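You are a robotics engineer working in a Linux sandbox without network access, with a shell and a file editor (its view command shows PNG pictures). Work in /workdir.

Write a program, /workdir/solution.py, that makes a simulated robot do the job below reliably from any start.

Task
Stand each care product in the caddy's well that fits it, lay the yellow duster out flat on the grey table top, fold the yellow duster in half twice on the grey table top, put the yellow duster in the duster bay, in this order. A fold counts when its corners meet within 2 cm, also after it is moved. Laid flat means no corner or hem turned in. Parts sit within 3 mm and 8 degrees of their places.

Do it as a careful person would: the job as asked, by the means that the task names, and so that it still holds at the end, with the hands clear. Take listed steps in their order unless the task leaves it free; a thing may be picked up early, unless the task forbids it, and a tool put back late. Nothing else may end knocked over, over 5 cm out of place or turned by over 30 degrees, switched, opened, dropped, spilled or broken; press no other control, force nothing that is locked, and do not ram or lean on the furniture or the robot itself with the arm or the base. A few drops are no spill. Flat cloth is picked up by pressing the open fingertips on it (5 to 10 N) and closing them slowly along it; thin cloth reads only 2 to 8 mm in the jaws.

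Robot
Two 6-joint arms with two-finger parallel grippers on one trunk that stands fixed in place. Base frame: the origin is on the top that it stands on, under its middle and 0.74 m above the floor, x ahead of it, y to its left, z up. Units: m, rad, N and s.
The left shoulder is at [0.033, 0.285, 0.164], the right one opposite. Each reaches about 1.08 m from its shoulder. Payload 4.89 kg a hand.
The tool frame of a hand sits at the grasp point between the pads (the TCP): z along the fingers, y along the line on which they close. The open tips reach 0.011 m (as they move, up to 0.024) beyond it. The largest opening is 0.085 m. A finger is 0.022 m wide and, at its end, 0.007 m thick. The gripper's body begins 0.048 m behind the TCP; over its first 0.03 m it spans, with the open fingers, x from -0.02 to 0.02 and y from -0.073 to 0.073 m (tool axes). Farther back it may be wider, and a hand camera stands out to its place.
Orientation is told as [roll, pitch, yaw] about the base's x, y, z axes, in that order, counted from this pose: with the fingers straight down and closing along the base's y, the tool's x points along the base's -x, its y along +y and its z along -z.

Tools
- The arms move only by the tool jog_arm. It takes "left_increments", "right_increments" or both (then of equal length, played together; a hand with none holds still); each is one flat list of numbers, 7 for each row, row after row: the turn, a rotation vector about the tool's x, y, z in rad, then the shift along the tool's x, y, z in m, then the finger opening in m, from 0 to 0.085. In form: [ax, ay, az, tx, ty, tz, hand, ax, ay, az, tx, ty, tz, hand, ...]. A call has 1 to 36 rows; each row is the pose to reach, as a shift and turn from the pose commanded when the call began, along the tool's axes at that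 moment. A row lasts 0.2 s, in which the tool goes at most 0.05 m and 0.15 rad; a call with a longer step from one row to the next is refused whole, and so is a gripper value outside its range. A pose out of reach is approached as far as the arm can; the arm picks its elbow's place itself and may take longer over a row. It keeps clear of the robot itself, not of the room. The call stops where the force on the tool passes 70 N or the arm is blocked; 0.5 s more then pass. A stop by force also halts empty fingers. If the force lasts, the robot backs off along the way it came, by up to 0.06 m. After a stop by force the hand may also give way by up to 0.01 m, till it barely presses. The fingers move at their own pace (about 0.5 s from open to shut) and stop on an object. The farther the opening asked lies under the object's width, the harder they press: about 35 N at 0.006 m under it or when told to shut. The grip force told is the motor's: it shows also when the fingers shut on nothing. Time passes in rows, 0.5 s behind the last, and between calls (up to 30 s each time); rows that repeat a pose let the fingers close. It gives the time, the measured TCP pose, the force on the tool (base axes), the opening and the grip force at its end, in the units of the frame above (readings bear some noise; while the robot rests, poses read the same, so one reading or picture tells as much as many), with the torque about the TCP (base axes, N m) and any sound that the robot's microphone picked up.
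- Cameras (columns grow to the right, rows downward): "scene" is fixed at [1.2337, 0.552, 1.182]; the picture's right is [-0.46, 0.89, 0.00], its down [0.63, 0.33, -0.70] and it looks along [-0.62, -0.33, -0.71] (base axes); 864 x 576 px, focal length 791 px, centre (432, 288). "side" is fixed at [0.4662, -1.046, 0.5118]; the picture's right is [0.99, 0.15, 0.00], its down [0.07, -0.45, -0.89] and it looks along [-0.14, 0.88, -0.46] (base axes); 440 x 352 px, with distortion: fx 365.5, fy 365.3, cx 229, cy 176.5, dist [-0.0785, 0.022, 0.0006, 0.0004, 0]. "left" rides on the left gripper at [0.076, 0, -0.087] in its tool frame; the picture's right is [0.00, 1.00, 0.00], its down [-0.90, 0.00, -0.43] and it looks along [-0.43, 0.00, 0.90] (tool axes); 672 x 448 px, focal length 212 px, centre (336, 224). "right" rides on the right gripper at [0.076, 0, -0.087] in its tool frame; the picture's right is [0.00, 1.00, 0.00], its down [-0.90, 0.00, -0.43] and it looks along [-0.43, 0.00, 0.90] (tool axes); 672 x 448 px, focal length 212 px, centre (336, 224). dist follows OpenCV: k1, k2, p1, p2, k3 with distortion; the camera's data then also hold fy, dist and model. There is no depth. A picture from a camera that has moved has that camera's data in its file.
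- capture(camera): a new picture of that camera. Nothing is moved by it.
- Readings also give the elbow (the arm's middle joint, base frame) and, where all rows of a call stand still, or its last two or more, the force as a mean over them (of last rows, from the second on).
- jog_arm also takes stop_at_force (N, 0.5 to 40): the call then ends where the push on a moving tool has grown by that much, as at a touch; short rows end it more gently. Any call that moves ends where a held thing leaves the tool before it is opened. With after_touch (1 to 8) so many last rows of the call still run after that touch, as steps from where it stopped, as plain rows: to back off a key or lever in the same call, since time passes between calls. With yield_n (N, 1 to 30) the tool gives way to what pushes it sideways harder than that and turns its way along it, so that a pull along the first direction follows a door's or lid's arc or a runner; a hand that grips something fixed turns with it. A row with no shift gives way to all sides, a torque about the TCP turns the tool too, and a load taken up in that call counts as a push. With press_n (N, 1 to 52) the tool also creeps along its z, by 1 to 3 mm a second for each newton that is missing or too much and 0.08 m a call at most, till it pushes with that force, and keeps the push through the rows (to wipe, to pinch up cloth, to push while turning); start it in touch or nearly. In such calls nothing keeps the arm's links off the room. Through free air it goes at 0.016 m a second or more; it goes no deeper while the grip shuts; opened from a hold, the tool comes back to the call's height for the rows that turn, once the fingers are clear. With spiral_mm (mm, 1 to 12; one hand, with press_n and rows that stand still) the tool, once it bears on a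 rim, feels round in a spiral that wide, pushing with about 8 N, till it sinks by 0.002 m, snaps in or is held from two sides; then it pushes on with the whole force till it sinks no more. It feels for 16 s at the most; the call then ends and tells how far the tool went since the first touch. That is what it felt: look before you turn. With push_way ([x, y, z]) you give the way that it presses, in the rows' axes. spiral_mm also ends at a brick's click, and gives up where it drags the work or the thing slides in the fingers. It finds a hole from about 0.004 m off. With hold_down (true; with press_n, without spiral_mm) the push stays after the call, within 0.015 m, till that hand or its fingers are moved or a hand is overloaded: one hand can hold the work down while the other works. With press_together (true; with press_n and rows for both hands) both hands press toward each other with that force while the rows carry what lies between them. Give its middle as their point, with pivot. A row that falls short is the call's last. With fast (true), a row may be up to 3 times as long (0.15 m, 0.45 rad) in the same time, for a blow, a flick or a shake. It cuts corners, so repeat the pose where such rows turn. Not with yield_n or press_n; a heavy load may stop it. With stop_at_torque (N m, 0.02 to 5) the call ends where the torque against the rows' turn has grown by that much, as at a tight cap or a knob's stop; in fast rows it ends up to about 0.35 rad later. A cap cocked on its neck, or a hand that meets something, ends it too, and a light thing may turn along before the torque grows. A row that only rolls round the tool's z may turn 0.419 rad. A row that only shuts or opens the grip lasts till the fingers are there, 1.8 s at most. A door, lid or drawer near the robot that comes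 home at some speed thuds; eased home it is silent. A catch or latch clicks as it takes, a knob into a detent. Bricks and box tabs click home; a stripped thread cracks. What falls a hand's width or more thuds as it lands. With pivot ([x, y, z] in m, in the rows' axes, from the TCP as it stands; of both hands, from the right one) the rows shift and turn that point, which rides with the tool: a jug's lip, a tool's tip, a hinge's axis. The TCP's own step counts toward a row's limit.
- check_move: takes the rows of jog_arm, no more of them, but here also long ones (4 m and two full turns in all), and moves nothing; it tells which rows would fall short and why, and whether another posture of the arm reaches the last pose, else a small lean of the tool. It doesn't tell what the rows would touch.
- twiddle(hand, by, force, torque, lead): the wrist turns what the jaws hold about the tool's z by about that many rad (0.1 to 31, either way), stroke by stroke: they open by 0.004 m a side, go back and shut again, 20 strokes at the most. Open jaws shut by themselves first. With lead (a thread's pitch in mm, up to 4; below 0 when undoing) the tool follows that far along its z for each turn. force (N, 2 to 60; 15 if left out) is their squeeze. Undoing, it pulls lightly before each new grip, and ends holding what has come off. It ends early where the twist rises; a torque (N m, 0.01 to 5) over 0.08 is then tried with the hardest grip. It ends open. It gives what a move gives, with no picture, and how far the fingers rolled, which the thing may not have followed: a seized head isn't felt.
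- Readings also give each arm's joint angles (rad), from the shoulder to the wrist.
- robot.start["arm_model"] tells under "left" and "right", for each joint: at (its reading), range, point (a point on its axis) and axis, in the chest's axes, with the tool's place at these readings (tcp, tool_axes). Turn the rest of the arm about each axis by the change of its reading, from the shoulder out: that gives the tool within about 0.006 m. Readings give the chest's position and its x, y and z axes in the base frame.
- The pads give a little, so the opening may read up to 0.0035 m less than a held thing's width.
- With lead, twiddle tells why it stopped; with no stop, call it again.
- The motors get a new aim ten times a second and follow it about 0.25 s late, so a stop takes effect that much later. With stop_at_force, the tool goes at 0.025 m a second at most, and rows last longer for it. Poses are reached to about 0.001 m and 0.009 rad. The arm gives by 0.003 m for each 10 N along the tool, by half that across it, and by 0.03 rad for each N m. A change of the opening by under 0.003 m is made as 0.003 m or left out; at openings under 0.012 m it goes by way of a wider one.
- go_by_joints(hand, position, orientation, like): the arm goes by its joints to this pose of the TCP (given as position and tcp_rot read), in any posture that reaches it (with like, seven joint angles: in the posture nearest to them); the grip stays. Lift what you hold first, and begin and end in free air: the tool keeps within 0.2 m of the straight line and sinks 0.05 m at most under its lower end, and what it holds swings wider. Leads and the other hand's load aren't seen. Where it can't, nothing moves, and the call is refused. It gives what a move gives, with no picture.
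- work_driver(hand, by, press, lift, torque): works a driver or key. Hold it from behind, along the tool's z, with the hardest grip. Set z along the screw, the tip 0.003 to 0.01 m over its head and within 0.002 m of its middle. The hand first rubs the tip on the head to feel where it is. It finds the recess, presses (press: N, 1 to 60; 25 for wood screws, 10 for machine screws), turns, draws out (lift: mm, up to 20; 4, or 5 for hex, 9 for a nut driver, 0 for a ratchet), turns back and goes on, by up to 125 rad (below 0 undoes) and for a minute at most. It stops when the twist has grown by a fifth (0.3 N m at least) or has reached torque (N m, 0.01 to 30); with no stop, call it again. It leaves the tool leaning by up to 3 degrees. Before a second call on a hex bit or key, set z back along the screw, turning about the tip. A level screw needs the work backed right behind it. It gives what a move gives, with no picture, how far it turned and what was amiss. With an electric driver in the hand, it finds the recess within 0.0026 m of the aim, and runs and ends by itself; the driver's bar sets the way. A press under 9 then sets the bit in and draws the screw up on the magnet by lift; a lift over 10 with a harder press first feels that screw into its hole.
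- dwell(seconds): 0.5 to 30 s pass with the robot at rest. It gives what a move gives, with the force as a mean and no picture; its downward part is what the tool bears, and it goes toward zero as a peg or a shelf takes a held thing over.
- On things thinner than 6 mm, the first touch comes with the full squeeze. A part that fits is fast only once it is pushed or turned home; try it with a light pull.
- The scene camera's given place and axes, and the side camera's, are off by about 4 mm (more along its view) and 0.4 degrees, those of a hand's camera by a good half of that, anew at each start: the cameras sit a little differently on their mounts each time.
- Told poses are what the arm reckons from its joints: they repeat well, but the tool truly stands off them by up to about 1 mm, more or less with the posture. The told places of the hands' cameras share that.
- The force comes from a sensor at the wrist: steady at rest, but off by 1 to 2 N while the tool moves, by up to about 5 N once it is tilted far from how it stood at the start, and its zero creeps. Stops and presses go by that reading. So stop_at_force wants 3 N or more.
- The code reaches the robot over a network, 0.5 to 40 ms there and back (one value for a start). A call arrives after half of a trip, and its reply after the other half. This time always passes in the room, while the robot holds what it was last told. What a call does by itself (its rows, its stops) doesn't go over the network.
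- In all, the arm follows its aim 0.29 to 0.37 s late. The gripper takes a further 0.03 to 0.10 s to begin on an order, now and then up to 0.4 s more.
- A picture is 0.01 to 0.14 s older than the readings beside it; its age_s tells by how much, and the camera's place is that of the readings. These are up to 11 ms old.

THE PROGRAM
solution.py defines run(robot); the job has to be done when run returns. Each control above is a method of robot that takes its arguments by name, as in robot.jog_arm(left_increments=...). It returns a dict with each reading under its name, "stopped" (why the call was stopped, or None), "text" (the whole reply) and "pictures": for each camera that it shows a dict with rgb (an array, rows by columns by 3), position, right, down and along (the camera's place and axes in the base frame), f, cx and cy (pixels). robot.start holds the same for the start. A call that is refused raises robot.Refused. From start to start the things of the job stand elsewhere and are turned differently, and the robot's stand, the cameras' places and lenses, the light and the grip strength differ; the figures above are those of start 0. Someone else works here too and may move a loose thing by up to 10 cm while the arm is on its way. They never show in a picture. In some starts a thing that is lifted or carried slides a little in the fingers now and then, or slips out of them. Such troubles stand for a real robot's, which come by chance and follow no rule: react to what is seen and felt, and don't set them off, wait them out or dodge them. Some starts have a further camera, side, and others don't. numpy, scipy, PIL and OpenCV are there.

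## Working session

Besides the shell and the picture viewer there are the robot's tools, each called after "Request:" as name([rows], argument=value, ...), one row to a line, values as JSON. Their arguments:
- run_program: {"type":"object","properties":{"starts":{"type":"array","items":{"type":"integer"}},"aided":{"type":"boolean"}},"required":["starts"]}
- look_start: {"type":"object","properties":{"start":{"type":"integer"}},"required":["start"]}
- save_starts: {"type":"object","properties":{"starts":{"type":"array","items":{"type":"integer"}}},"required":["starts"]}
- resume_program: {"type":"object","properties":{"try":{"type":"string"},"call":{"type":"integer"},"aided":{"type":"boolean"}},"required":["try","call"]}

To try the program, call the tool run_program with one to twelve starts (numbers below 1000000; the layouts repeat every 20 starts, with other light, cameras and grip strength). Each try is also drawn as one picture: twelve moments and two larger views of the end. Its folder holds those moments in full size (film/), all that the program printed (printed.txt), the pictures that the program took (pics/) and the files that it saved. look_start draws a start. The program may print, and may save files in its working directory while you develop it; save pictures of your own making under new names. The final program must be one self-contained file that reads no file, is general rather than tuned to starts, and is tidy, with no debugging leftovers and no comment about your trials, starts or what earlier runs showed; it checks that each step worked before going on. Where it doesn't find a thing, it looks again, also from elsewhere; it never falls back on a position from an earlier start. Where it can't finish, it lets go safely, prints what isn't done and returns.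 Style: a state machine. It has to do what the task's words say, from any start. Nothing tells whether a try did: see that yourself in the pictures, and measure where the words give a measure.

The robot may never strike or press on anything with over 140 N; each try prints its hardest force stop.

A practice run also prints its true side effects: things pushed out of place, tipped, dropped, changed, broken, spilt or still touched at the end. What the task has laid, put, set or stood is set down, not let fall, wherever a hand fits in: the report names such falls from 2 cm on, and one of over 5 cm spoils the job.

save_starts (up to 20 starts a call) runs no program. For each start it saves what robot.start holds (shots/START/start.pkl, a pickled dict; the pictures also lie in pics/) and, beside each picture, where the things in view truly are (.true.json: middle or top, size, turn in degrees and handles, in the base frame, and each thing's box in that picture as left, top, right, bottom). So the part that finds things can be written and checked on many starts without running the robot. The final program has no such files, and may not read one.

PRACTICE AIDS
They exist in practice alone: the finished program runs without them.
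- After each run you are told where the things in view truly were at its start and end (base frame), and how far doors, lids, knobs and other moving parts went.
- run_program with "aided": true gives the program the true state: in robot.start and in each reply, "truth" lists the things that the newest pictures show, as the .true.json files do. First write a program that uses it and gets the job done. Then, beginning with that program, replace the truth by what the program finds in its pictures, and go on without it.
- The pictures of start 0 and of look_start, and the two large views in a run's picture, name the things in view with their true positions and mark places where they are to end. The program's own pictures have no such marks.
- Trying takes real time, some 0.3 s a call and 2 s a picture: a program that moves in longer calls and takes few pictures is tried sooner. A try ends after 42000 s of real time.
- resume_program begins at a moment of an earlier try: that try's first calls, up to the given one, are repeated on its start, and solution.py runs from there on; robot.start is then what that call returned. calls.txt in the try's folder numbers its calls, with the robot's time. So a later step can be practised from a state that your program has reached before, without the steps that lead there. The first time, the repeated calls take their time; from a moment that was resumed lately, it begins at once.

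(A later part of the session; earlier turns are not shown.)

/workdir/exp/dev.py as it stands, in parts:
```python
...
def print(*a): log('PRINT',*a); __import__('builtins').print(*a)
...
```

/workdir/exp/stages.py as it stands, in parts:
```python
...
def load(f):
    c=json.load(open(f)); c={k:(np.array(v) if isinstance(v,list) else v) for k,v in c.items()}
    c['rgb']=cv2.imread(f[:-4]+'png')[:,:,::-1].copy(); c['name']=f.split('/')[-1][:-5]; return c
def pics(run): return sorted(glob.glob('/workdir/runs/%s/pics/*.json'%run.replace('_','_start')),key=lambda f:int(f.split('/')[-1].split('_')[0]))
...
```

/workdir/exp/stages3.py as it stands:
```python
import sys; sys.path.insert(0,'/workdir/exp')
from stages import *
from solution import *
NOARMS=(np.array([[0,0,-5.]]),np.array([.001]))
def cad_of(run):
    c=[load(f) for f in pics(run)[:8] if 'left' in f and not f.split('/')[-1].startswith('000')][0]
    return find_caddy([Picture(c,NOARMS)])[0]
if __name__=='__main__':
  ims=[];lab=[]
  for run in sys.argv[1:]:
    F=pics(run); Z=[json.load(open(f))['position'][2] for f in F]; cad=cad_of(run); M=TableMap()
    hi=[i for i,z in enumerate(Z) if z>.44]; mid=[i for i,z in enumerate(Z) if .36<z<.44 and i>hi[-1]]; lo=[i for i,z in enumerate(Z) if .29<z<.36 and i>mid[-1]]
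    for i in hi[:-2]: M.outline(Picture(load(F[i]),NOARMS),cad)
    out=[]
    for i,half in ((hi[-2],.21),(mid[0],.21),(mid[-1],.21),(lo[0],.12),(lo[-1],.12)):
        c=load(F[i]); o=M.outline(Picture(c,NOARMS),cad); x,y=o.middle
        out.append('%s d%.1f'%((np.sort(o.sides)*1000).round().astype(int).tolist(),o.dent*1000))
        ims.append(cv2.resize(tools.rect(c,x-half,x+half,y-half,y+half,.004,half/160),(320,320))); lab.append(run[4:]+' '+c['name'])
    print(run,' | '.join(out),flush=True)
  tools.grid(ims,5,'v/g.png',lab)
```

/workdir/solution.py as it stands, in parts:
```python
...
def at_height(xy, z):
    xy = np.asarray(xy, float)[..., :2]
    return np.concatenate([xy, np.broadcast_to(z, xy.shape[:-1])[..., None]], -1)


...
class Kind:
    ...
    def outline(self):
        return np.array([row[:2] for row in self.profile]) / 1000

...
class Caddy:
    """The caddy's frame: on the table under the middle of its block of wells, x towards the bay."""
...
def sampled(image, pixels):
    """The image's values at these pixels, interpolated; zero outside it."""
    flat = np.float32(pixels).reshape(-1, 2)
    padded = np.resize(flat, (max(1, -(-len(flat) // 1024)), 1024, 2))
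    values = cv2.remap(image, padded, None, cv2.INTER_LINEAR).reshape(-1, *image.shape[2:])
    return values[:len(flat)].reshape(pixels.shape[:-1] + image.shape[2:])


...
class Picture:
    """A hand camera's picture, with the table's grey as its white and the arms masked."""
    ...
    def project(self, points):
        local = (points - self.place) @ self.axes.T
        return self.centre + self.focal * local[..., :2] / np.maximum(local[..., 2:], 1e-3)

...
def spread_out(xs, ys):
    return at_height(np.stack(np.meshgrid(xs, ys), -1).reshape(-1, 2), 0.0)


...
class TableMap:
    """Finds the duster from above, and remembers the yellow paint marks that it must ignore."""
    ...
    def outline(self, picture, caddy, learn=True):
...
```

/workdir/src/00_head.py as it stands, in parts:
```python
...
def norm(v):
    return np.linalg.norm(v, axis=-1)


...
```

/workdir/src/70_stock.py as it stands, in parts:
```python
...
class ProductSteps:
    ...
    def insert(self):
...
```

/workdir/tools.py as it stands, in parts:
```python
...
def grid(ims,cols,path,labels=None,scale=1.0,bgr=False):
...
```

View /workdir/v/g.png

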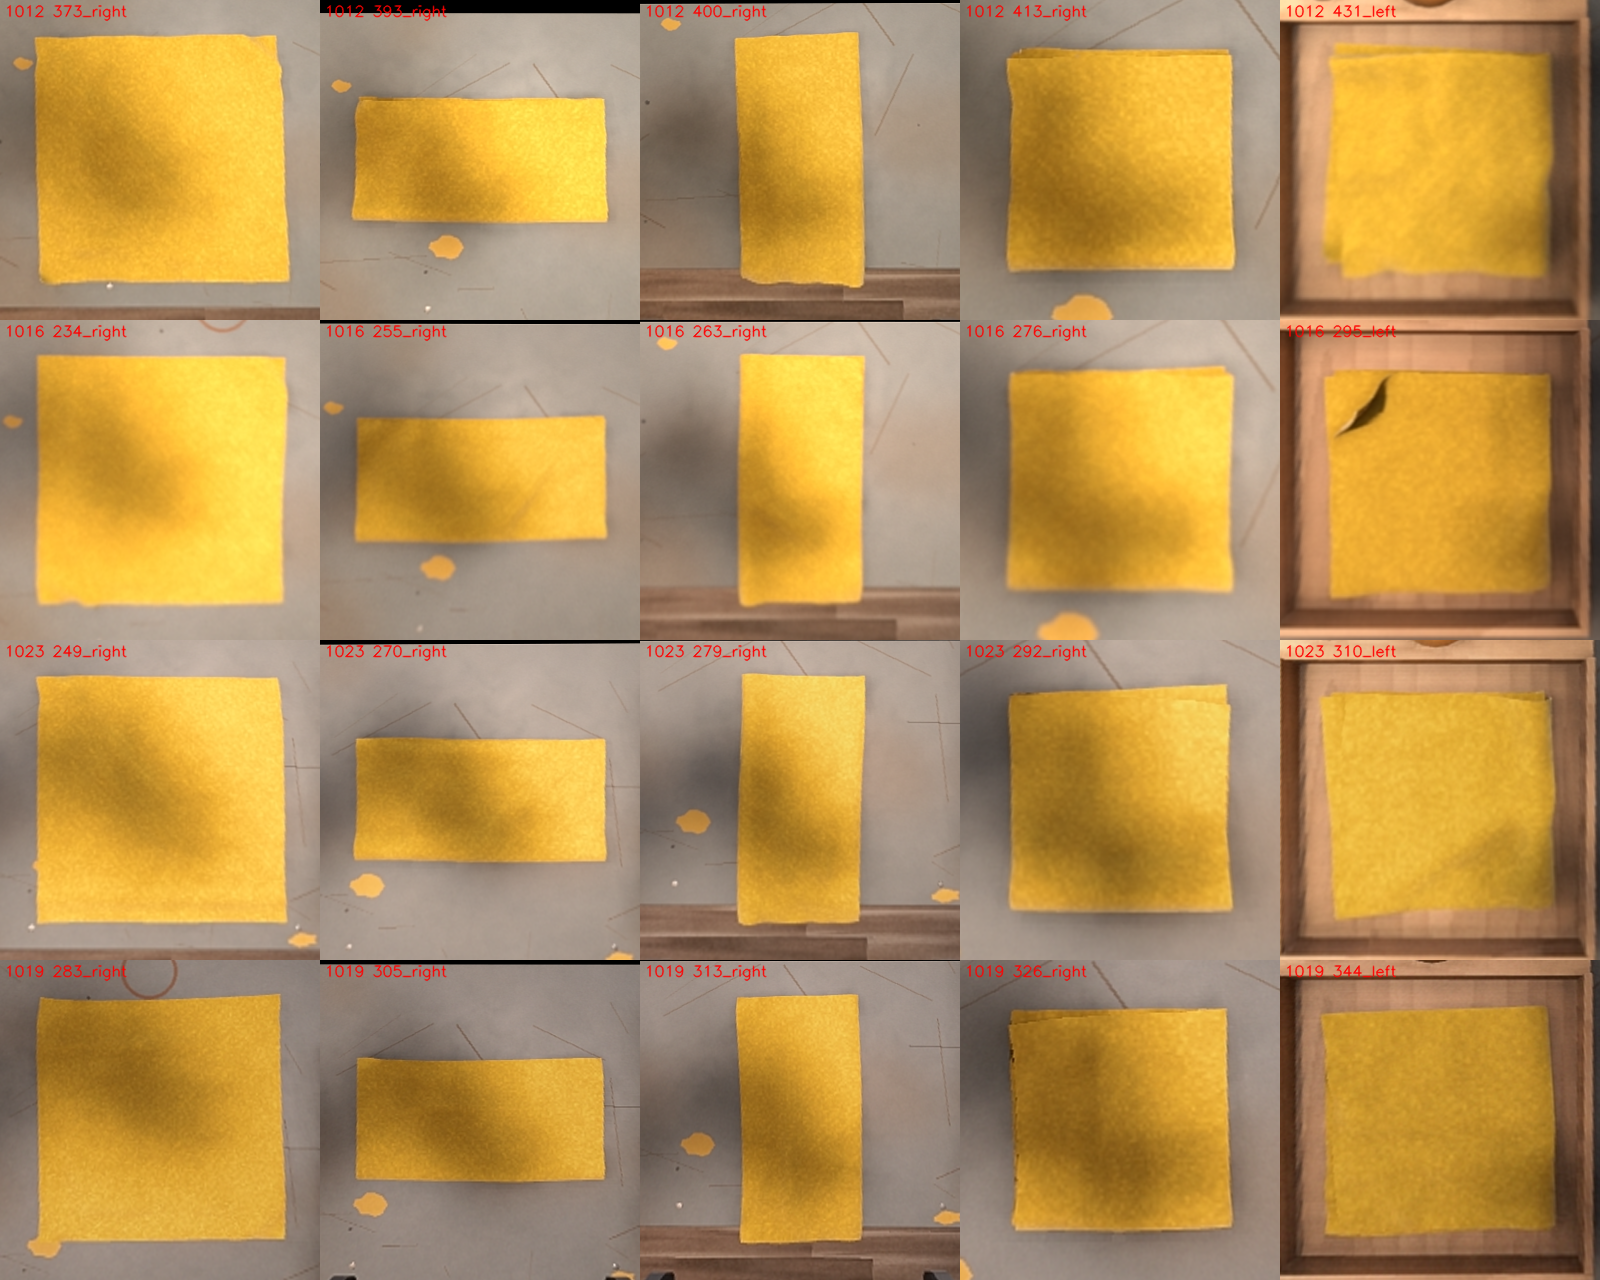

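View /workdir/runs/087_start1016/film.png

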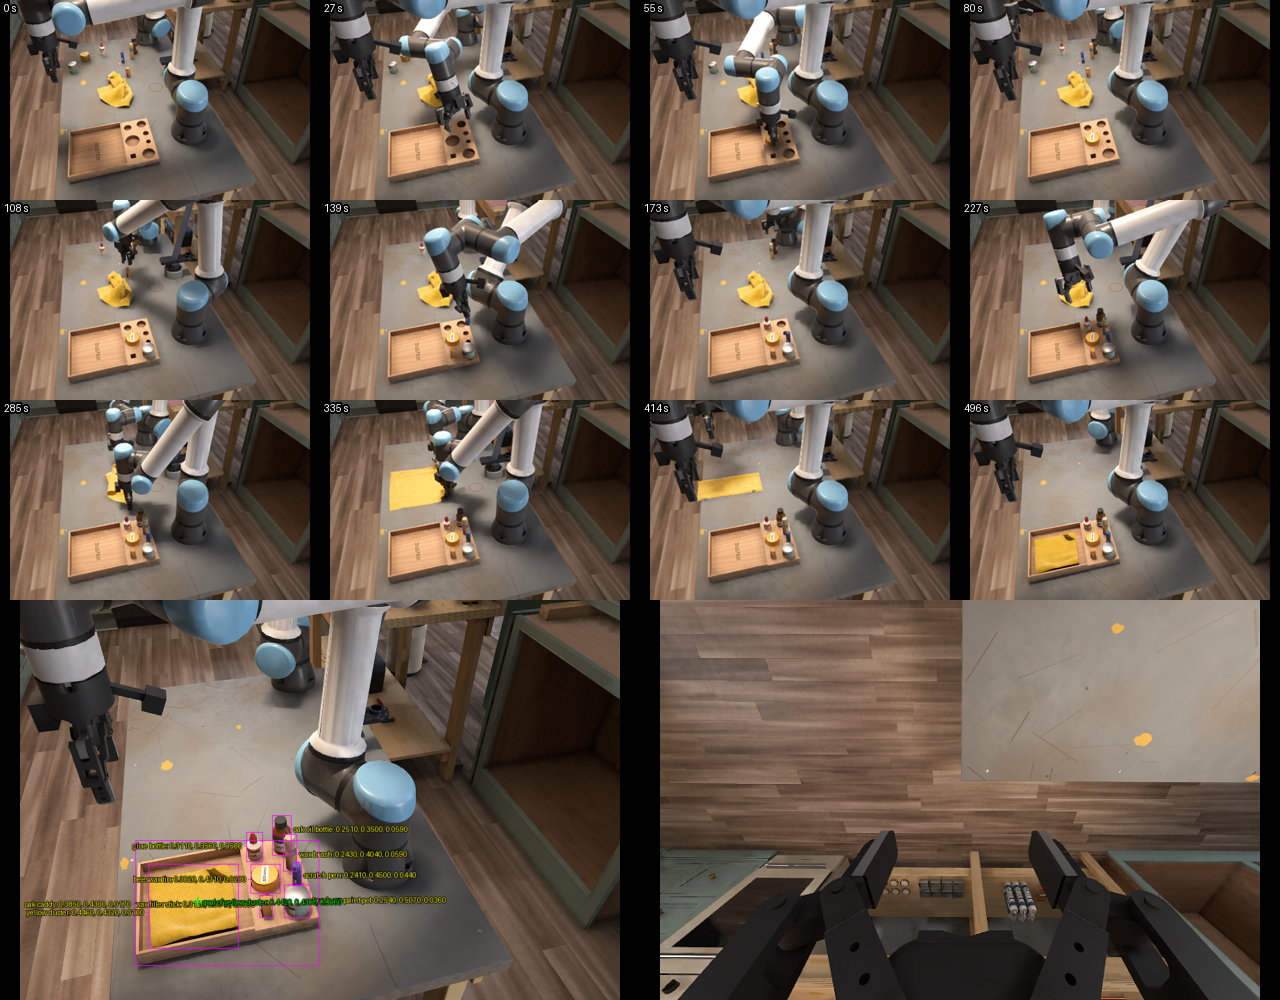

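```bash
cd /workdir && cat src/55_pinch.py; cat exp/stages.py; cat tools.py
```

```text
# ---------------------------------------------------------------- planning how to carry cloth

PINCH_FORCE, HOVER, TIP = 7.0, 0.07, tip_length(0.0)
SWEEP, FLAP, INSET = 0.05, 0.012, 0.017
SKIM, LANDED, HEM_LANDED = 0.11, 0.004, 0.016
WIDEST_HOLD, LIFTED, ARCHED = 0.315, 6, 9
SMOOTH_FORCE, CLOTH_MARGIN, LINK_MARGIN = 5.0, 0.026, 0.02
OVERHANG, EDGE_GAP, LET_GO = 0.021, 0.005, 0.018
END_INSET, END_CREEP, ARCH, LAST_BOW = 0.022, -0.001, 0.125, 0.45
SLIDE_SPAN, TRAIL = 0.08, 0.1

# By the number of folds that the duster has.
END_LANDED = (0.009, 0.012)
SLIDE_SPOTS = ([(0.04, 0.105), (0.04, -0.105)], [(0.04, 0.0), (SIDE - 0.035, 0.0)], [(0.045, 0.0)])


@dataclass
class Pinch:
    """Two fingers sweep cloth up along the line `inward` and meet at `place`.

    At a hem the inner finger stands still, elsewhere both move. The hand leans to the left
    of that line by `lean`. The way lists the fingertips' stations as (x, y, z, turn, bow):
    the turn counts from the pinch, and the bow tilts the hand away from the cloth.
    """
    place: np.ndarray
    inward: np.ndarray
    opening: float = SWEEP
    at_hem: bool = True
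    lean: float = 0.0
    force: float = PINCH_FORCE
    way: np.ndarray = None

    @classmethod
    def of_hem(cls, point, inward, opening=SWEEP):
        return cls(point + (opening + FLAP) * inward, inward, opening)

    @classmethod
    def of_tip(cls, corner):
        """A pinch across the very tip of a corner, which leaves alone a second corner close behind it."""
        return cls(corner.place + 0.027 * corner.inward, across(corner.inward), 0.044, at_hem=False)

    @property
    def outward(self):
        """The direction away from the cloth at the end of the way."""
        return -turned(self.inward, self.way[-1, 3])

    def posed(self, stations, yaw, tips=TIP):
        side = np.sign(math.sin(yaw - bearing(self.inward)))
        bows, leans = np.broadcast_arrays(stations[:, 4], self.lean)
        angles = Rotation.from_euler("XY", side * np.column_stack([-bows, leans])).as_euler("ZYX")
        poses = np.column_stack([stations[:, :3], angles])
        poses[:, 3] += yaw + stations[:, 3]
        poses[:, 2] += 0.011 * np.abs(np.sin(leans) * np.cos(bows)) + 0.007 * np.abs(np.sin(bows))
        poses[:, :3] -= tips * tool_axes(poses)[..., 2]
        return poses

    def approach(self):
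        """The stations above the cloth, on it and closed."""
        first = self.place - self.at_hem * self.inward * self.opening / 2
        return [[*first, HOVER, 0, 0], [*first, 0, 0, 0], [*self.place, 0, 0, 0]]

    def poses(self, arm, flipped):
        """The hand's poses for the approach and along the way."""
        yaw = bearing(self.inward) + (math.pi if flipped else -math.pi) / 2
        poses = self.posed(np.vstack([self.approach(), self.way]), yaw)
        poses[:, 3] += arm.unwound(poses[0])[3] - poses[0, 3]
        return poses

    def checked(self, poses):
        """The poses at which the arm must have room, and its opening there."""
        stroked = moved(poses[-1], 0.035 * self.at_hem * self.outward)
        return np.linspace(poses, [*poses[1:], stroked], 3, axis=1)[:, 1:], self.opening

    def sweep(self, poses):
        """The rows and openings that close the fingers with both tips down."""
        steps = max(8, round(self.opening / 0.008))
        openings = np.interp(np.arange(-1, steps + 2), (0, steps), (self.opening, 0.0))
        stations = np.array([[*self.place - self.at_hem * self.inward * opening / 2, 0.003, 0, 0]
                             for opening in openings])
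        return self.posed(stations, poses[1, 3], np.array([[tip_length(opening)] for opening in openings])), openings


class EdgeGrip(Pinch):
    """A bowed hand takes cloth by its faces where it stands out over the table's edge.

    TRACK tells the lower fingertip's way as (row, opening, how far out from `place`, height). It goes in
    under the end, which may droop, and lifts it before the upper finger shuts on it.
    """
    BOW = 0.85
    TRACK = np.array([(0, 0.062, 0.02, -0.033), (3, 0.062, 0.0, -0.033), (11, 0.032, 0.0, -0.014),
                      (14, 0.021, 0.003, -0.007), (19, 0.0, 0.0, 0.001), (22, 0.0, 0.0, 0.001)])

    @classmethod
    def at(cls, place, inward, lean=0.0):
        return cls(place, inward, cls.TRACK[0, 1], lean=lean)

    def middles(self, rows):
        """The openings at these rows, and the points between the fingertips."""
        openings, outward, heights = (np.interp(rows, self.TRACK[:, 0], column) for column in self.TRACK.T[1:])
        inward = openings / 2 * math.cos(self.BOW) - outward - 0.011 * abs(math.sin(self.lean)) * math.sin(self.BOW)
        heights += openings / 2 * math.sin(self.BOW)
        return openings, at_height(self.place + np.outer(inward, self.inward), heights)

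    def approach(self):
        first, last = self.middles(self.TRACK[[0, -1], 0])[1]
        return [[*point, 0, self.BOW] for point in (first + at_height(-0.02 * self.inward, 0.06), first, last)]

    def checked(self, poses):
        return np.delete(poses, 1, 0), LET_GO

    def sweep(self, poses):
        """The fingers answer sooner than the arm, so they are told a row later."""
        openings, middles = self.middles(np.arange(self.TRACK[-1, 0] + 1))
        shifts = middles - middles[-1] + np.outer([TIP - tip_length(o) for o in openings], tool_axes(poses[2])[:, 2])
        return [moved(poses[2], shift) for shift in shifts], np.r_[openings[0], openings[:-1]]


def turned(v, angle):
    return v * math.cos(angle) + across(v) * math.sin(angle)


def middle_of(pinches):
    return np.mean([pinch.place for pinch in pinches], 0)


def with_way(pinches, stations, stretch=0.0):
    """The pinches, led as a pair whose middle passes these stations; the stretch is told for each or for all."""
    led = []
    for pinch in pinches:
        offset = pinch.place - middle_of(pinches)
        way = [[*(turned(offset + unit(offset) * more / 2, turn) + (x, y)), z, turn, bow]
               for (x, y, z, turn, bow), more in zip(stations, np.broadcast_to(stretch, len(stations)))]
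        led.append(replace(pinch, way=np.array(way)))
    return led


def laying_way(pinches, turn, heading, end, length, run):
    """Stations that lift cloth of this length clear, let its lower hem skim the table, and lay it out."""
    middle, start, top = middle_of(pinches), end - run * heading, length + 0.04
    return [[*middle, min(0.09, length - 0.03), 0, 0],
            [*(middle + start) / 2, max(0.5 * top + 0.09, min(top, 0.2)), turn / 2, 0],
            [*start, top, turn, 0],
            [*start + 0.01 * heading, length + 0.015, turn, 0],
            [*start + SKIM * heading, length - 0.025, turn, 0],
            [*end, HEM_LANDED, turn, 0]]


def inset(corners):
    return corners + END_INSET * np.outer((1, -1), unit(corners[1] - corners[0]))


def landings(holds, corners, lengths):
    """Where fingertips that took cloth of these lengths at `holds` come down, to lay its end on the far corners."""
    back = holds - inset(corners)
    return inset(corners) + np.outer(lengths + END_CREEP - norm(back), unit(back.sum(0)))


def trailing_way(start, outward, heading, end, height, floor):
    """Stations that draw cloth along a curve, so low that most of it lies on what it passes over and trails behind."""
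    first, last = start - TRAIL * outward, end - TRAIL * heading
    guides = np.array([first, first + 0.02 * outward, last - 0.75 * norm(last - first) * heading, last])
    share = np.linspace(0, 1, 201)[:, None] ** 2
    tail = sum(math.comb(3, k) * share ** k * (1 - share) ** (3 - k) * guide for k, guide in enumerate(guides))
    headings = unit(np.vstack([outward, tail[2:] - tail[:-2], heading]))
    lead = tail + TRAIL * headings
    gone = np.concatenate([[0], np.cumsum(norm(np.diff(lead, axis=0)))])
    turns = np.unwrap(bearing(headings))
    heights = np.minimum(0.02 + 0.5 * gone, floor + LANDED + 0.8 * (gone[-1] - gone)).clip(max=height)
    bows = np.interp(gone, (0, 0.15), (EdgeGrip.BOW, 0.0))
    chosen = np.searchsorted(gone, np.linspace(0, gone[-1], 16)).clip(max=len(gone) - 1)
    return np.column_stack([lead, heights, turns - turns[0], bows])[chosen]


def ways_to_pinch(hands, hand, pinch, things):
    """The (cost, gap, arm's balls, pinch, poses) that carry out a pinch with a hand; it leans only where it must."""
    arm, found = hands.arm[hand], []
    for extra, flipped in itertools.product((0.0,) if pinch.lean else (0.0, -0.35, 0.35), (False, True)):
        if extra and any(way[3].lean == pinch.lean for way in found):
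            break
        leaning = replace(pinch, lean=pinch.lean + extra)
        poses = leaning.poses(arm, flipped)
        body = arm.body(*leaning.checked(poses))
        gap = min(own_gap(body, hands.table_front).min() - CLOTH_MARGIN,
                  room_gap(joined(body["fingers"], body["palm"]), things).min(),
                  room_gap(joined(body["wrist"], body["forearm"]), things).min() - LINK_MARGIN)
        if gap > 0 and hands.reachable(hand, poses).all():
            cost = 0.2 * np.abs(poses[:, 3]).mean() + norm(poses[:, :2] - arm.foot[:2]).mean() + 3 * abs(extra)
            found.append((cost, gap, whole(body), leaning, poses))
    return found


def plan_pinches(hands, pinches, things):
    """The (cost, {hand: (pinch, poses)}) that carries out these pinches best, or None."""
    plans = []
    for chosen in itertools.permutations(HANDS, len(pinches)):
        sides = np.diff([pinch.way[-1, 1] for pinch in pinches]) * (1 if chosen[0] == "right" else -1)
        if (sides < -0.1).any():
            continue
        for ways in itertools.product(*(ways_to_pinch(hands, *pair, things) for pair in zip(chosen, pinches))):
            costs, gaps, balls, led, poses = zip(*ways)
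            idle = OTHER[chosen[0]]
            other = balls[1] if len(ways) > 1 else whole(hands.body(idle, hands.parked[idle]))
            gap = min(*gaps, ball_gap(balls[0], other).min() - ARMS_MARGIN)
            if gap > 0:
                plans.append((sum(costs) + 100 * max(0.006 - gap, 0), dict(zip(chosen, zip(led, poses)))))
    return min(plans, key=lambda plan: plan[0], default=None)


def best_plan(hands, options, things):
    """The best plan for one of these (cost, pinches), or None."""
    best_cost, best = np.inf, None
    for cost, pinches in sorted(options, key=lambda option: option[0]):
        if cost + 0.45 * len(pinches) + 0.5 > best_cost:
            break
        plan = plan_pinches(hands, pinches, things)
        if plan and cost + plan[0] < best_cost:
            best_cost, best = cost + plan[0], plan[1]
    return best


class Workspace:
    """The free part of the table beside the caddy, and the ways to lay the duster there."""

    def __init__(self, table, caddy, edge_gap):
        self.caddy, self.front, self.edge_gap = caddy, table[1, 0], edge_gap
        self.left = min(caddy.to_base((x, -BLOCK_HALF[1], 0))[1] for x in (-0.06, 0.27))
        self.middle = np.array([self.front - 0.225, min(0.0, self.left - 0.22)])
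        self.bay = caddy.to_base((*BAY_MIDDLE, 0))[:2]

    def hangs(self, pinch):
        """Ways to lift the duster by one point and lay it out lengthwise."""
        heading = np.array([0.0, -1.0])
        turn = np.clip(wrap(bearing(heading) - bearing(-pinch.inward)), -1.6, 1.6)
        for x, y, share in itertools.product((0.0, 0.04), (0.0, 0.05), (1.0, 0.5, 0.0)):
            end = np.array([max(self.middle[0] + 0.02, 0.38) + x, max(self.left - 0.61 - y, -0.46)])
            way = laying_way([pinch], share * turn, heading, end, 0.40, 0.50)
            yield 5 * (x + y) + 1 - share, with_way([pinch], way)

    def spreads(self, pinches, bodies, width, slack):
        """Ways to lift the duster by two points and lay it out; it lies towards one of `bodies` from them.

        If it may be slack between them, the hands are free to part once it hangs.
        """
        length, shifts, runs = SIDE - SWEEP - FLAP, (0, -0.04, 0.03, -0.09, -0.14), (0.36, 0.33, 0.29)
        parting = max(WIDEST_HOLD - norm(pinches[1].place - pinches[0].place), 0.0) * slack
        middle = np.minimum(self.middle, (1.0, self.left - 0.06 - width / 2))
        for y, run, sign, body in itertools.product(shifts, runs, (-1, 1), bodies):
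            heading = np.array([sign, 0.0])
            turn = wrap(bearing(heading) - bearing(-body))
            if abs(turn) < 2.1:
                way = laying_way(pinches, turn, heading, middle + (0, y) + (length - SIDE / 2) * heading, length, run)
                stretch = np.repeat([0.003, max(parting, 0.003)], 3)
                yield 8 * abs(y) + 15 * (0.36 - run) + 0.5 * abs(turn), with_way(pinches, way, stretch)

    def smoothings(self, points, outward, pull, apart):
        """Ways to press shut fingers on two points of a hem and draw them outward, and each aside by its `apart`."""
        along = unit(points[1] - points[0])
        for share, inward in itertools.product((1.0, 0.6), (-outward, along)):
            ends = points + share * (pull * outward + np.outer(apart * (-1, 1), along))
            if ends[:, 0].max() < self.front - 0.01:
                yield 5 * (1 - share) + abs(inward @ along), [
                    Pinch(point, inward, 0.0, False, force=SMOOTH_FORCE, way=np.array([[*end, 0, 0, 0]]))
                    for point, end in zip(points, ends)]

    def slides(self, ends, inward, folds):
        """The way to press open fingertips on the duster and slide it until this side stands out over the edge."""
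        spots = np.array(SLIDE_SPOTS[folds])
        pinches = [Pinch(ends.mean(0) + depth * inward + aside * across(inward), across(inward), SLIDE_SPAN, False)
                   for depth, aside in spots]
        y = min((0.0, -0.015, 0.02)[folds], self.left - (0.2, 0.15, 0.15)[folds])
        start, end = middle_of(pinches), np.array([self.front + OVERHANG - spots[:, 0].mean(), y])
        turn = wrap(-bearing(-inward))
        turned_at = end - (0.025 * abs(turn), 0)
        way = [[*start + share ** 2 * (turned_at - start), 0, share * turn, 0] for share in np.arange(1, 7) / 6]
        return abs(turn), with_way(pinches, way + [[*end, 0, turn, 0]])

    def nudge(self, middle):
        """The way to press open fingertips on a duster that lies partly on the bay's wall, and slide it in."""
        shift = self.bay - middle
        pinch = Pinch(middle + 0.02 * unit(shift), across(unit(shift)), SLIDE_SPAN, False)
        return 0.0, with_way([pinch], [[*pinch.place + shift, 0, 0, 0]])

    def at_edge(self, points, inward):
        """Where lines from these points into the cloth come to the table's edge."""
        return points + np.multiply.outer((self.front + self.edge_gap - points[..., 0]) / inward[0], inward)

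    def fold_overs(self, ends, others, lengths, folds):
        """Ways to take the end that stands out over the edge by both corners, and lay it on the other end."""
        inward = unit((others - ends).sum(0))
        holds = self.at_edge(inset(ends), inward)
        goals = landings(holds, others, lengths)
        start, end = holds.mean(0), goals.mean(0)
        turn = wrap(bearing(goals[1] - goals[0]) - bearing(holds[1] - holds[0]))
        shares = np.array([0.04, 0.12, 0.25, 0.37, 0.5, 0.63, 0.75, 0.88, 1.0])
        heights = END_LANDED[folds] + ARCH * np.sin(math.pi * shares)
        bows = np.interp(shares, (0.04, 0.5, 0.88), (EdgeGrip.BOW, 0.0, -LAST_BOW))
        way = np.column_stack([start + np.outer(shares, end - start), heights, turn * shares, bows])
        last_bows, leans = (0.0, 0.15, 0.3, LAST_BOW), np.arange(-2, 3) * 0.12
        for bow, apart, both in itertools.product(last_bows, (0.1, 0.22, 0.34), leans):
            grips = [EdgeGrip.at(hold, inward, side * apart + both) for hold, side in zip(holds, (1, -1))]
            stations = np.maximum(way, [-np.inf] * 4 + [-bow])
            yield 6 * apart + 5 * abs(both) + 8 * (LAST_BOW - bow), with_way(grips, stations)

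    def stows(self, point, inward):
        """Ways to take the duster by the middle of the fold that stands out, and draw it into the bay."""
        hold, heading = self.at_edge(point, inward), self.caddy.axes[:2, 1]
        end = self.bay + (SIDE / 4 + 0.003 - norm(point - hold)) * heading
        way = trailing_way(hold, -inward, turned(heading, 0.02), end, WALL_TOP + 0.025, BAY_FLOOR + 0.003)
        for bow in (0.45, 0.3, 0.15, 0.0):
            yield 10 * (0.45 - bow), with_way([EdgeGrip.at(hold, inward)], np.maximum(way, [-np.inf] * 4 + [bow]))


import sys,glob,json,cv2,numpy as np
sys.path.insert(0,'/workdir')
import tools
def load(f):
    c=json.load(open(f)); c={k:(np.array(v) if isinstance(v,list) else v) for k,v in c.items()}
    c['rgb']=cv2.imread(f[:-4]+'png')[:,:,::-1].copy(); c['name']=f.split('/')[-1][:-5]; return c
def pics(run): return sorted(glob.glob('/workdir/runs/%s/pics/*.json'%run.replace('_','_start')),key=lambda f:int(f.split('/')[-1].split('_')[0]))
if __name__=='__main__':
    for run in sys.argv[1:]:
        print(run,[(f.split('/')[-1][:-5],round(json.load(open(f))['position'][2],2)) for f in pics(run)[-26:]])
import pickle, glob, json, cv2, numpy as np, os, sys
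def load(run, pat='*'):
    out=[]
    for f in sorted(glob.glob(f'{run}/pics/{pat}.json')):
        if 'true' in f: continue
        c=json.load(open(f))
        for k in ('position','right','down','along'): c[k]=np.array(c[k])
        c['rgb']=cv2.imread(f[:-5]+'.png')[:,:,::-1].copy(); c['name']=os.path.basename(f)[:-5]
        out.append(c)
    return out
def grid(ims,cols,path,labels=None,scale=1.0,bgr=False):
    ims=[(i if i.ndim==3 else cv2.cvtColor(i.astype('u1'),cv2.COLOR_GRAY2BGR)) for i in ims]
    ims=[np.ascontiguousarray(i if bgr else i[:,:,::-1]).copy() for i in ims]
    if scale!=1: ims=[cv2.resize(i,None,fx=scale,fy=scale,interpolation=cv2.INTER_AREA if scale<1 else cv2.INTER_CUBIC) for i in ims]
    h=max(i.shape[0] for i in ims); w=max(i.shape[1] for i in ims)
    rows=(len(ims)+cols-1)//cols
    G=np.zeros((rows*h,cols*w,3),'u1')
    for k,i in enumerate(ims):
        if labels: cv2.putText(i,str(labels[k]),(4,16),0,.5,(0,0,255),1,cv2.LINE_AA)
        G[k//cols*h:k//cols*h+i.shape[0],k%cols*w:k%cols*w+i.shape[1]]=i
    cv2.imwrite(path,G)
if __name__=='__main__':
    run=sorted(glob.glob('runs/'+sys.argv[1]+'*'))[0]
    sel=sys.argv[2] if len(sys.argv)>2 else '*'
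    cs=[c for s in sel.split(',') for c in load(run,s)]
    cs=[c for c in cs if not c['name'].startswith('000') or sel!='*']
    cs.sort(key=lambda c:c['name'])
    sc=float(sys.argv[3]) if len(sys.argv)>3 else 1; cols=int(sys.argv[4]) if len(sys.argv)>4 else 3
    ims=[c['rgb'] if c['rgb'].shape[1]==672 else cv2.resize(c['rgb'],(672,448),interpolation=cv2.INTER_AREA) for c in cs]
    grid(ims,cols,'v/g.png',[c['name'] for c in cs],sc)
def proj(c,P):
    Q=np.asarray(P,float)-c['position']; z=Q@c['along']
    return np.stack([c['cx']+c['f']*(Q@c['right'])/z-.5,c['cy']+c['f']*(Q@c['down'])/z-.5],-1)
def rect(c,x0,x1,y0,y1,z,res):
    X,Y=np.meshgrid(np.arange(x0,x1,res),np.arange(y0,y1,res),indexing='ij')
    uv=proj(c,np.stack([X,Y,0*X+z],-1)).astype('f4')
    return cv2.remap(c['rgb'],uv[...,0],uv[...,1],cv2.INTER_CUBIC)
def caps(run,pat='*'):
    out=[]
    for f in sorted(glob.glob(f'{run}/cap_*_{pat}.pkl')):
        c=pickle.load(open(f,'rb')); c['rgb']=cv2.imdecode(c['png'],1)[:,:,::-1].copy(); c['file']=f; out.append(c)
    return out
```

```bash
cd /workdir && cat exp/baystats.py 2>/dev/null | head -50; cat > exp/bay3.py <<'E'
import sys; sys.path.insert(0,'/workdir/exp'); import pickle,io,contextlib
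from stages3 import *
with contextlib.redirect_stdout(io.StringIO()):
    from res087 import C
D=pickle.load(open('/workdir/exp/bay.pkl','rb'))
print([type(x) for x in D[0]], D[0][2])
for k,cs in C.items():
    run='087_%d'%k; F=pics(run); Z=[json.load(open(f))['position'][2] for f in F]; cad=cad_of(run)
    i=[i for i,z in enumerate(Z) if .29<z<.36][-1]; c=load(F[i]); cs=np.array(cs)
    import dataclasses
    D.append((run,np.linalg.norm(cs[:,None]-cs,axis=-1).max(),dataclasses.astuple(cad) if dataclasses.is_dataclass(cad) else cad,c,NOARMS,D[0][5]))
    print(run,c['name'],len(F)-i)
pickle.dump(D,open('/workdir/exp/bay3.pkl','wb'))
E
python exp/bay3.py; sed -n 1,60p src/40_pictures.py; grep -n "class Caddy" -A25 src/20_things.py; grep -n "def look_at" -A32 src/60_scene.py
```

```text
import sys; sys.path.insert(0,'/workdir'); sys.path.insert(0,'/workdir/exp')
from t_prof import *
import stages3, res086
D=[]
for run in sorted(glob.glob('runs/08[345]_start*')):
    L=open(run+'/log.txt').read().split('\n'); last=None; caps=[]
    for l in L:
        if ' STATE ' in l and l.split()[-1]!='INSPECT': last=l.split()[-1]
        m=re.search(r'cap (\d+) \w+ inspect',l)
        if m: cap=int(m[1])
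        if 'FOLDED? 2' in l and last=='STOW': caps.append(cap)
    for n in caps:
        c=pickle.load(open(glob.glob(run+'/cap_%03d_*'%n)[0],'rb')); c['rgb']=cv2.imdecode(c['png'],1)[:,:,::-1].copy()
        tc=np.array(c['truth']['yellow duster']['own_corners'])
        D.append((run[5:].replace('_start','_')+'#%d'%n,norm(tc[:,None]-tc).max(),caddy_of(run),c,c['arms'],c['mount']))
for k,tc in res086.C.items():
    run='086_%d'%k; tc=np.array(tc)
    D.append((run,norm(tc[:,None]-tc).max(),stages3.cad_of(run),stages3.load(stages3.pics(run)[-1]),stages3.NOARMS,np.zeros(6)))
pickle.dump([(n,g,(cad.origin,cad.yaw),{k:v for k,v in c.items() if k not in('png','truth')},a,m) for n,g,cad,c,a,m in D],open('exp/bay.pkl','wb'))
[<class 'str'>, <class 'numpy.float64'>, <class 'tuple'>, <class 'dict'>, <class 'tuple'>, <class 'numpy.ndarray'>] (array([0.3, 0.3, 0. ]), 0.0039)
087_1012 431_left 1
087_1013 279_left 1
087_1014 289_left 1
087_1015 401_left 1
087_1016 295_left 1
087_1017 277_left 1
087_1018 620_left 1
087_1019 344_left 1
087_1020 276_left 1
087_1021 272_left 1
087_1022 274_left 1
087_1023 310_left 1
# ---------------------------------------------------------------- pictures


def sampled(image, pixels):
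    """The image's values at these pixels, interpolated; zero outside it."""
    flat = np.float32(pixels).reshape(-1, 2)
    padded = np.resize(flat, (max(1, -(-len(flat) // 1024)), 1024, 2))
    values = cv2.remap(image, padded, None, cv2.INTER_LINEAR).reshape(-1, *image.shape[2:])
    return values[:len(flat)].reshape(pixels.shape[:-1] + image.shape[2:])


def blurred(image, sigma):
    return cv2.GaussianBlur(image, (0, 0), sigma)


class Picture:
    """A hand camera's picture, with the table's grey as its white and the arms masked."""

    def __init__(self, shot, arms, mount=np.zeros(6)):
        self.shot = shot
        self.focal, self.centre = shot["f"], np.array([shot["cx"], shot["cy"]]) - 0.5
        self.remount(mount)
        rgb = np.asarray(shot["rgb"], np.float32) + 2
        size = rgb.shape[1::-1]
        pixels = np.stack(np.meshgrid(*(np.arange(1.5, n, 4) for n in size)), -1)
        ranges = self.free_ranges(self.rays(pixels), arms)
        self.nearness = cv2.resize(1 / ranges, size)
        self.free = np.float32(self.nearness < 0.25)
        self.colour = rgb / self.table_grey(rgb[2::4, 2::4], self.on_plane(pixels, 0.0), np.isinf(ranges))

    def remount(self, mount):
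        """Set the camera's place and axes, corrected by a turn and a shift in its own frame."""
        told = np.array([self.shot[key] for key in ("right", "down", "along")])
        self.axes = Rotation.from_rotvec(mount[:3]).as_matrix() @ told
        self.place = self.shot["position"] + mount[3:] @ told

    def free_ranges(self, rays, balls):
        """How far each ray goes before it meets one of the balls."""
        centres, radii = balls[0] - self.place, balls[1]
        ahead = (dot(centres, centres) - radii ** 2 > 0.02 ** 2) & (centres @ self.axes[2] > 0)
        centres, radii = np.float32(centres[ahead]), np.float32(radii[ahead])
        met = np.float32(rays) @ centres.T > np.sqrt(dot(centres, centres) - radii ** 2)
        return np.where(met, norm(centres) - radii, np.inf).min(-1, initial=np.inf)

    @staticmethod
    def table_grey(rgb, places, free):
        dull = rgb.min(-1) > 0.68 * rgb.max(-1)
        near = (np.abs(places[..., 0] - 0.28) < 0.25) & (np.abs(places[..., 1]) < 0.55)
        samples = rgb[free & dull & near & (rgb.mean(-1) > 60)]
        return np.median(samples if len(samples) > 200 else rgb[free], 0)

    def project(self, points):
        local = (points - self.place) @ self.axes.T
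        return self.centre + self.focal * local[..., :2] / np.maximum(local[..., 2:], 1e-3)

    def rays(self, pixels):
        return unit(at_height((pixels - self.centre) / self.focal, 1.0) @ self.axes)

    def on_plane(self, pixels, z):
        rays = self.rays(pixels)
199:class Caddy:
200-    """The caddy's frame: on the table under the middle of its block of wells, x towards the bay."""
201-    origin: np.ndarray
202-    yaw: float
203-    wire = caddy_wire()
204-
205-    @cached_property
206-    def axes(self):
207-        return turned_axes(self.yaw)
208-
209-    def to_base(self, points):
210-        return self.origin + np.asarray(points) @ self.axes.T
211-
212-    def seat(self, kind):
213-        return Product(kind, self.to_base([*kind.well, WELL_FLOOR]), self.yaw)
214-
215-    def distance(self, points):
216-        x, y, z = np.moveaxis((points - self.origin) @ self.axes, -1, 0)
217-        block = box_distance(np.abs(x) - BLOCK_HALF[0], np.abs(y) - BLOCK_HALF[1], z - BLOCK_TOP)
218-        bay = box_distance(np.abs(x - BAY_MIDDLE[0]) - BAY_HALF[0], np.abs(y) - BAY_HALF[1])
219-        return np.minimum(block, box_distance(np.abs(bay - WALL / 2) - WALL / 2, z - WALL_TOP))
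220-
221-    def footprint(self, points):
222-        """How far points lie outside the caddy, seen from above."""
223-        x, y, _ = np.moveaxis((at_height(points, 0.0) - self.origin) @ self.axes, -1, 0)
224-        front = BAY_MIDDLE[0] + BAY_HALF[0] + WALL
51:    def look_at(self, target, distance, choice=0):
52-        """Look down on a point with whichever hand can; choice picks another side to look from."""
53-        hands, things = self.hands, self.things()
54-        for hand in sorted(HANDS, key=lambda hand: abs(target[1] - 0.08 - hands.arm[hand].foot[1])):
55-            poses = view_poses(hands, hand, target, distance, things)
56-            if choice:
57-                poses = poses[np.abs(poses[:, 4]) > 0.1]
58-            if len(poses):
59-                hands.arrange({hand: poses[3 * choice % len(poses)]}, things)
60-                return self.see(hand)
61-        raise Trouble("no pose to look from")
62-
63-    def measure_front(self):
64-        """Find the table's front edge exactly in the last picture, as the place where its grey ends."""
65-        picture, xs = self.recent[-1], self.table[1, 0] + np.arange(-0.015, 0.015, 0.0005)
66-        pixels = picture.project(spread_out(xs, np.arange(-0.25, 0.15, 0.004)).reshape(-1, len(xs), 3))
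67-        colours = sampled(picture.colour, pixels)[picture.sees(pixels).all(1)]
68-        if len(colours) > 20:
69-            tints = np.median(colours[..., ::2] / colours[..., 1:2], 0)
70-            off = norm(tints - tints[:10].mean(0))
71-            self.table[1, 0] = self.hands.table_front = xs[np.argmax(off > 0.35 * np.median(off[-16:]))]
72-
73-    def calibrate(self, hand):
74-        """Look at the caddy from several sides, which tells how the hand's camera is mounted."""
75-        hands, things = self.hands, self.things()
76-        poses = view_poses(hands, hand, self.caddy.to_base(BLOCK_TOP * UP), 0.19, things)
77-        pictures = []
78-        while len(poses) and len(pictures) < 3:
79-            pose, poses = poses[0], poses[np.abs(wrap(poses[:, 3] - poses[0, 3])) > 1.2]
80-            poses = poses[np.argsort(np.abs(poses[:, 4]) + 0.2 * np.abs(poses[:, 3] - pose[3]))]
81-            try:
82-                hands.arrange({hand: pose}, things, lowest=0.09)
83-            except Trouble:
```

```bash
cd /workdir && cat > exp/bay4.py <<'E'
import sys; sys.path.insert(0,'/workdir'); import pickle,tools
from solution import *
D=sorted(pickle.load(open('/workdir/exp/bay3.pkl','rb')),key=lambda d:d[1]); ims=[];lab=[]; OUT=[]
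for n,g,cad,c,a,m in D:
    cad=Caddy(*cad); p=Picture(c,a,m if n[:3]<'086' else np.zeros(6)); o=TableMap().outline(p,cad)
    OUT.append((n,g,cad,p,o))
    x,y=o.middle
    pts=o.middle+spread_out(*2*[np.arange(-.1,.1,.001)])[:,:2]
    Lg=np.log(sampled(p.colour,p.project(at_height(pts,.01)))[:,:2].mean(-1)+.02).reshape(200,200)
    ins=cv2.erode(cv2.fillPoly(np.zeros((200,200),'u1'),[np.int32((o.points-o.middle+.1)*1000)[:,::-1]],1),np.ones((5,5),'u1'))>0
    R=ndimage.gaussian_filter(Lg,1.0)-ndimage.gaussian_filter(Lg*ins,8)/np.maximum(ndimage.gaussian_filter(ins*1.,8),1e-3)
    im=np.uint8(np.clip(128+R*1100,0,255))
    if g<.04: ims.append(cv2.resize(im,(220,220))); lab.append('%s %.0f'%(n,g*1e3))
tools.grid(ims,8,'v/g.png',lab)
pickle.dump(OUT,open('/workdir/exp/bay4.pkl','wb'))
E
time python exp/bay4.py
```

```text
real	0m18.689s
user	0m17.836s
sys	0m1.311s
```

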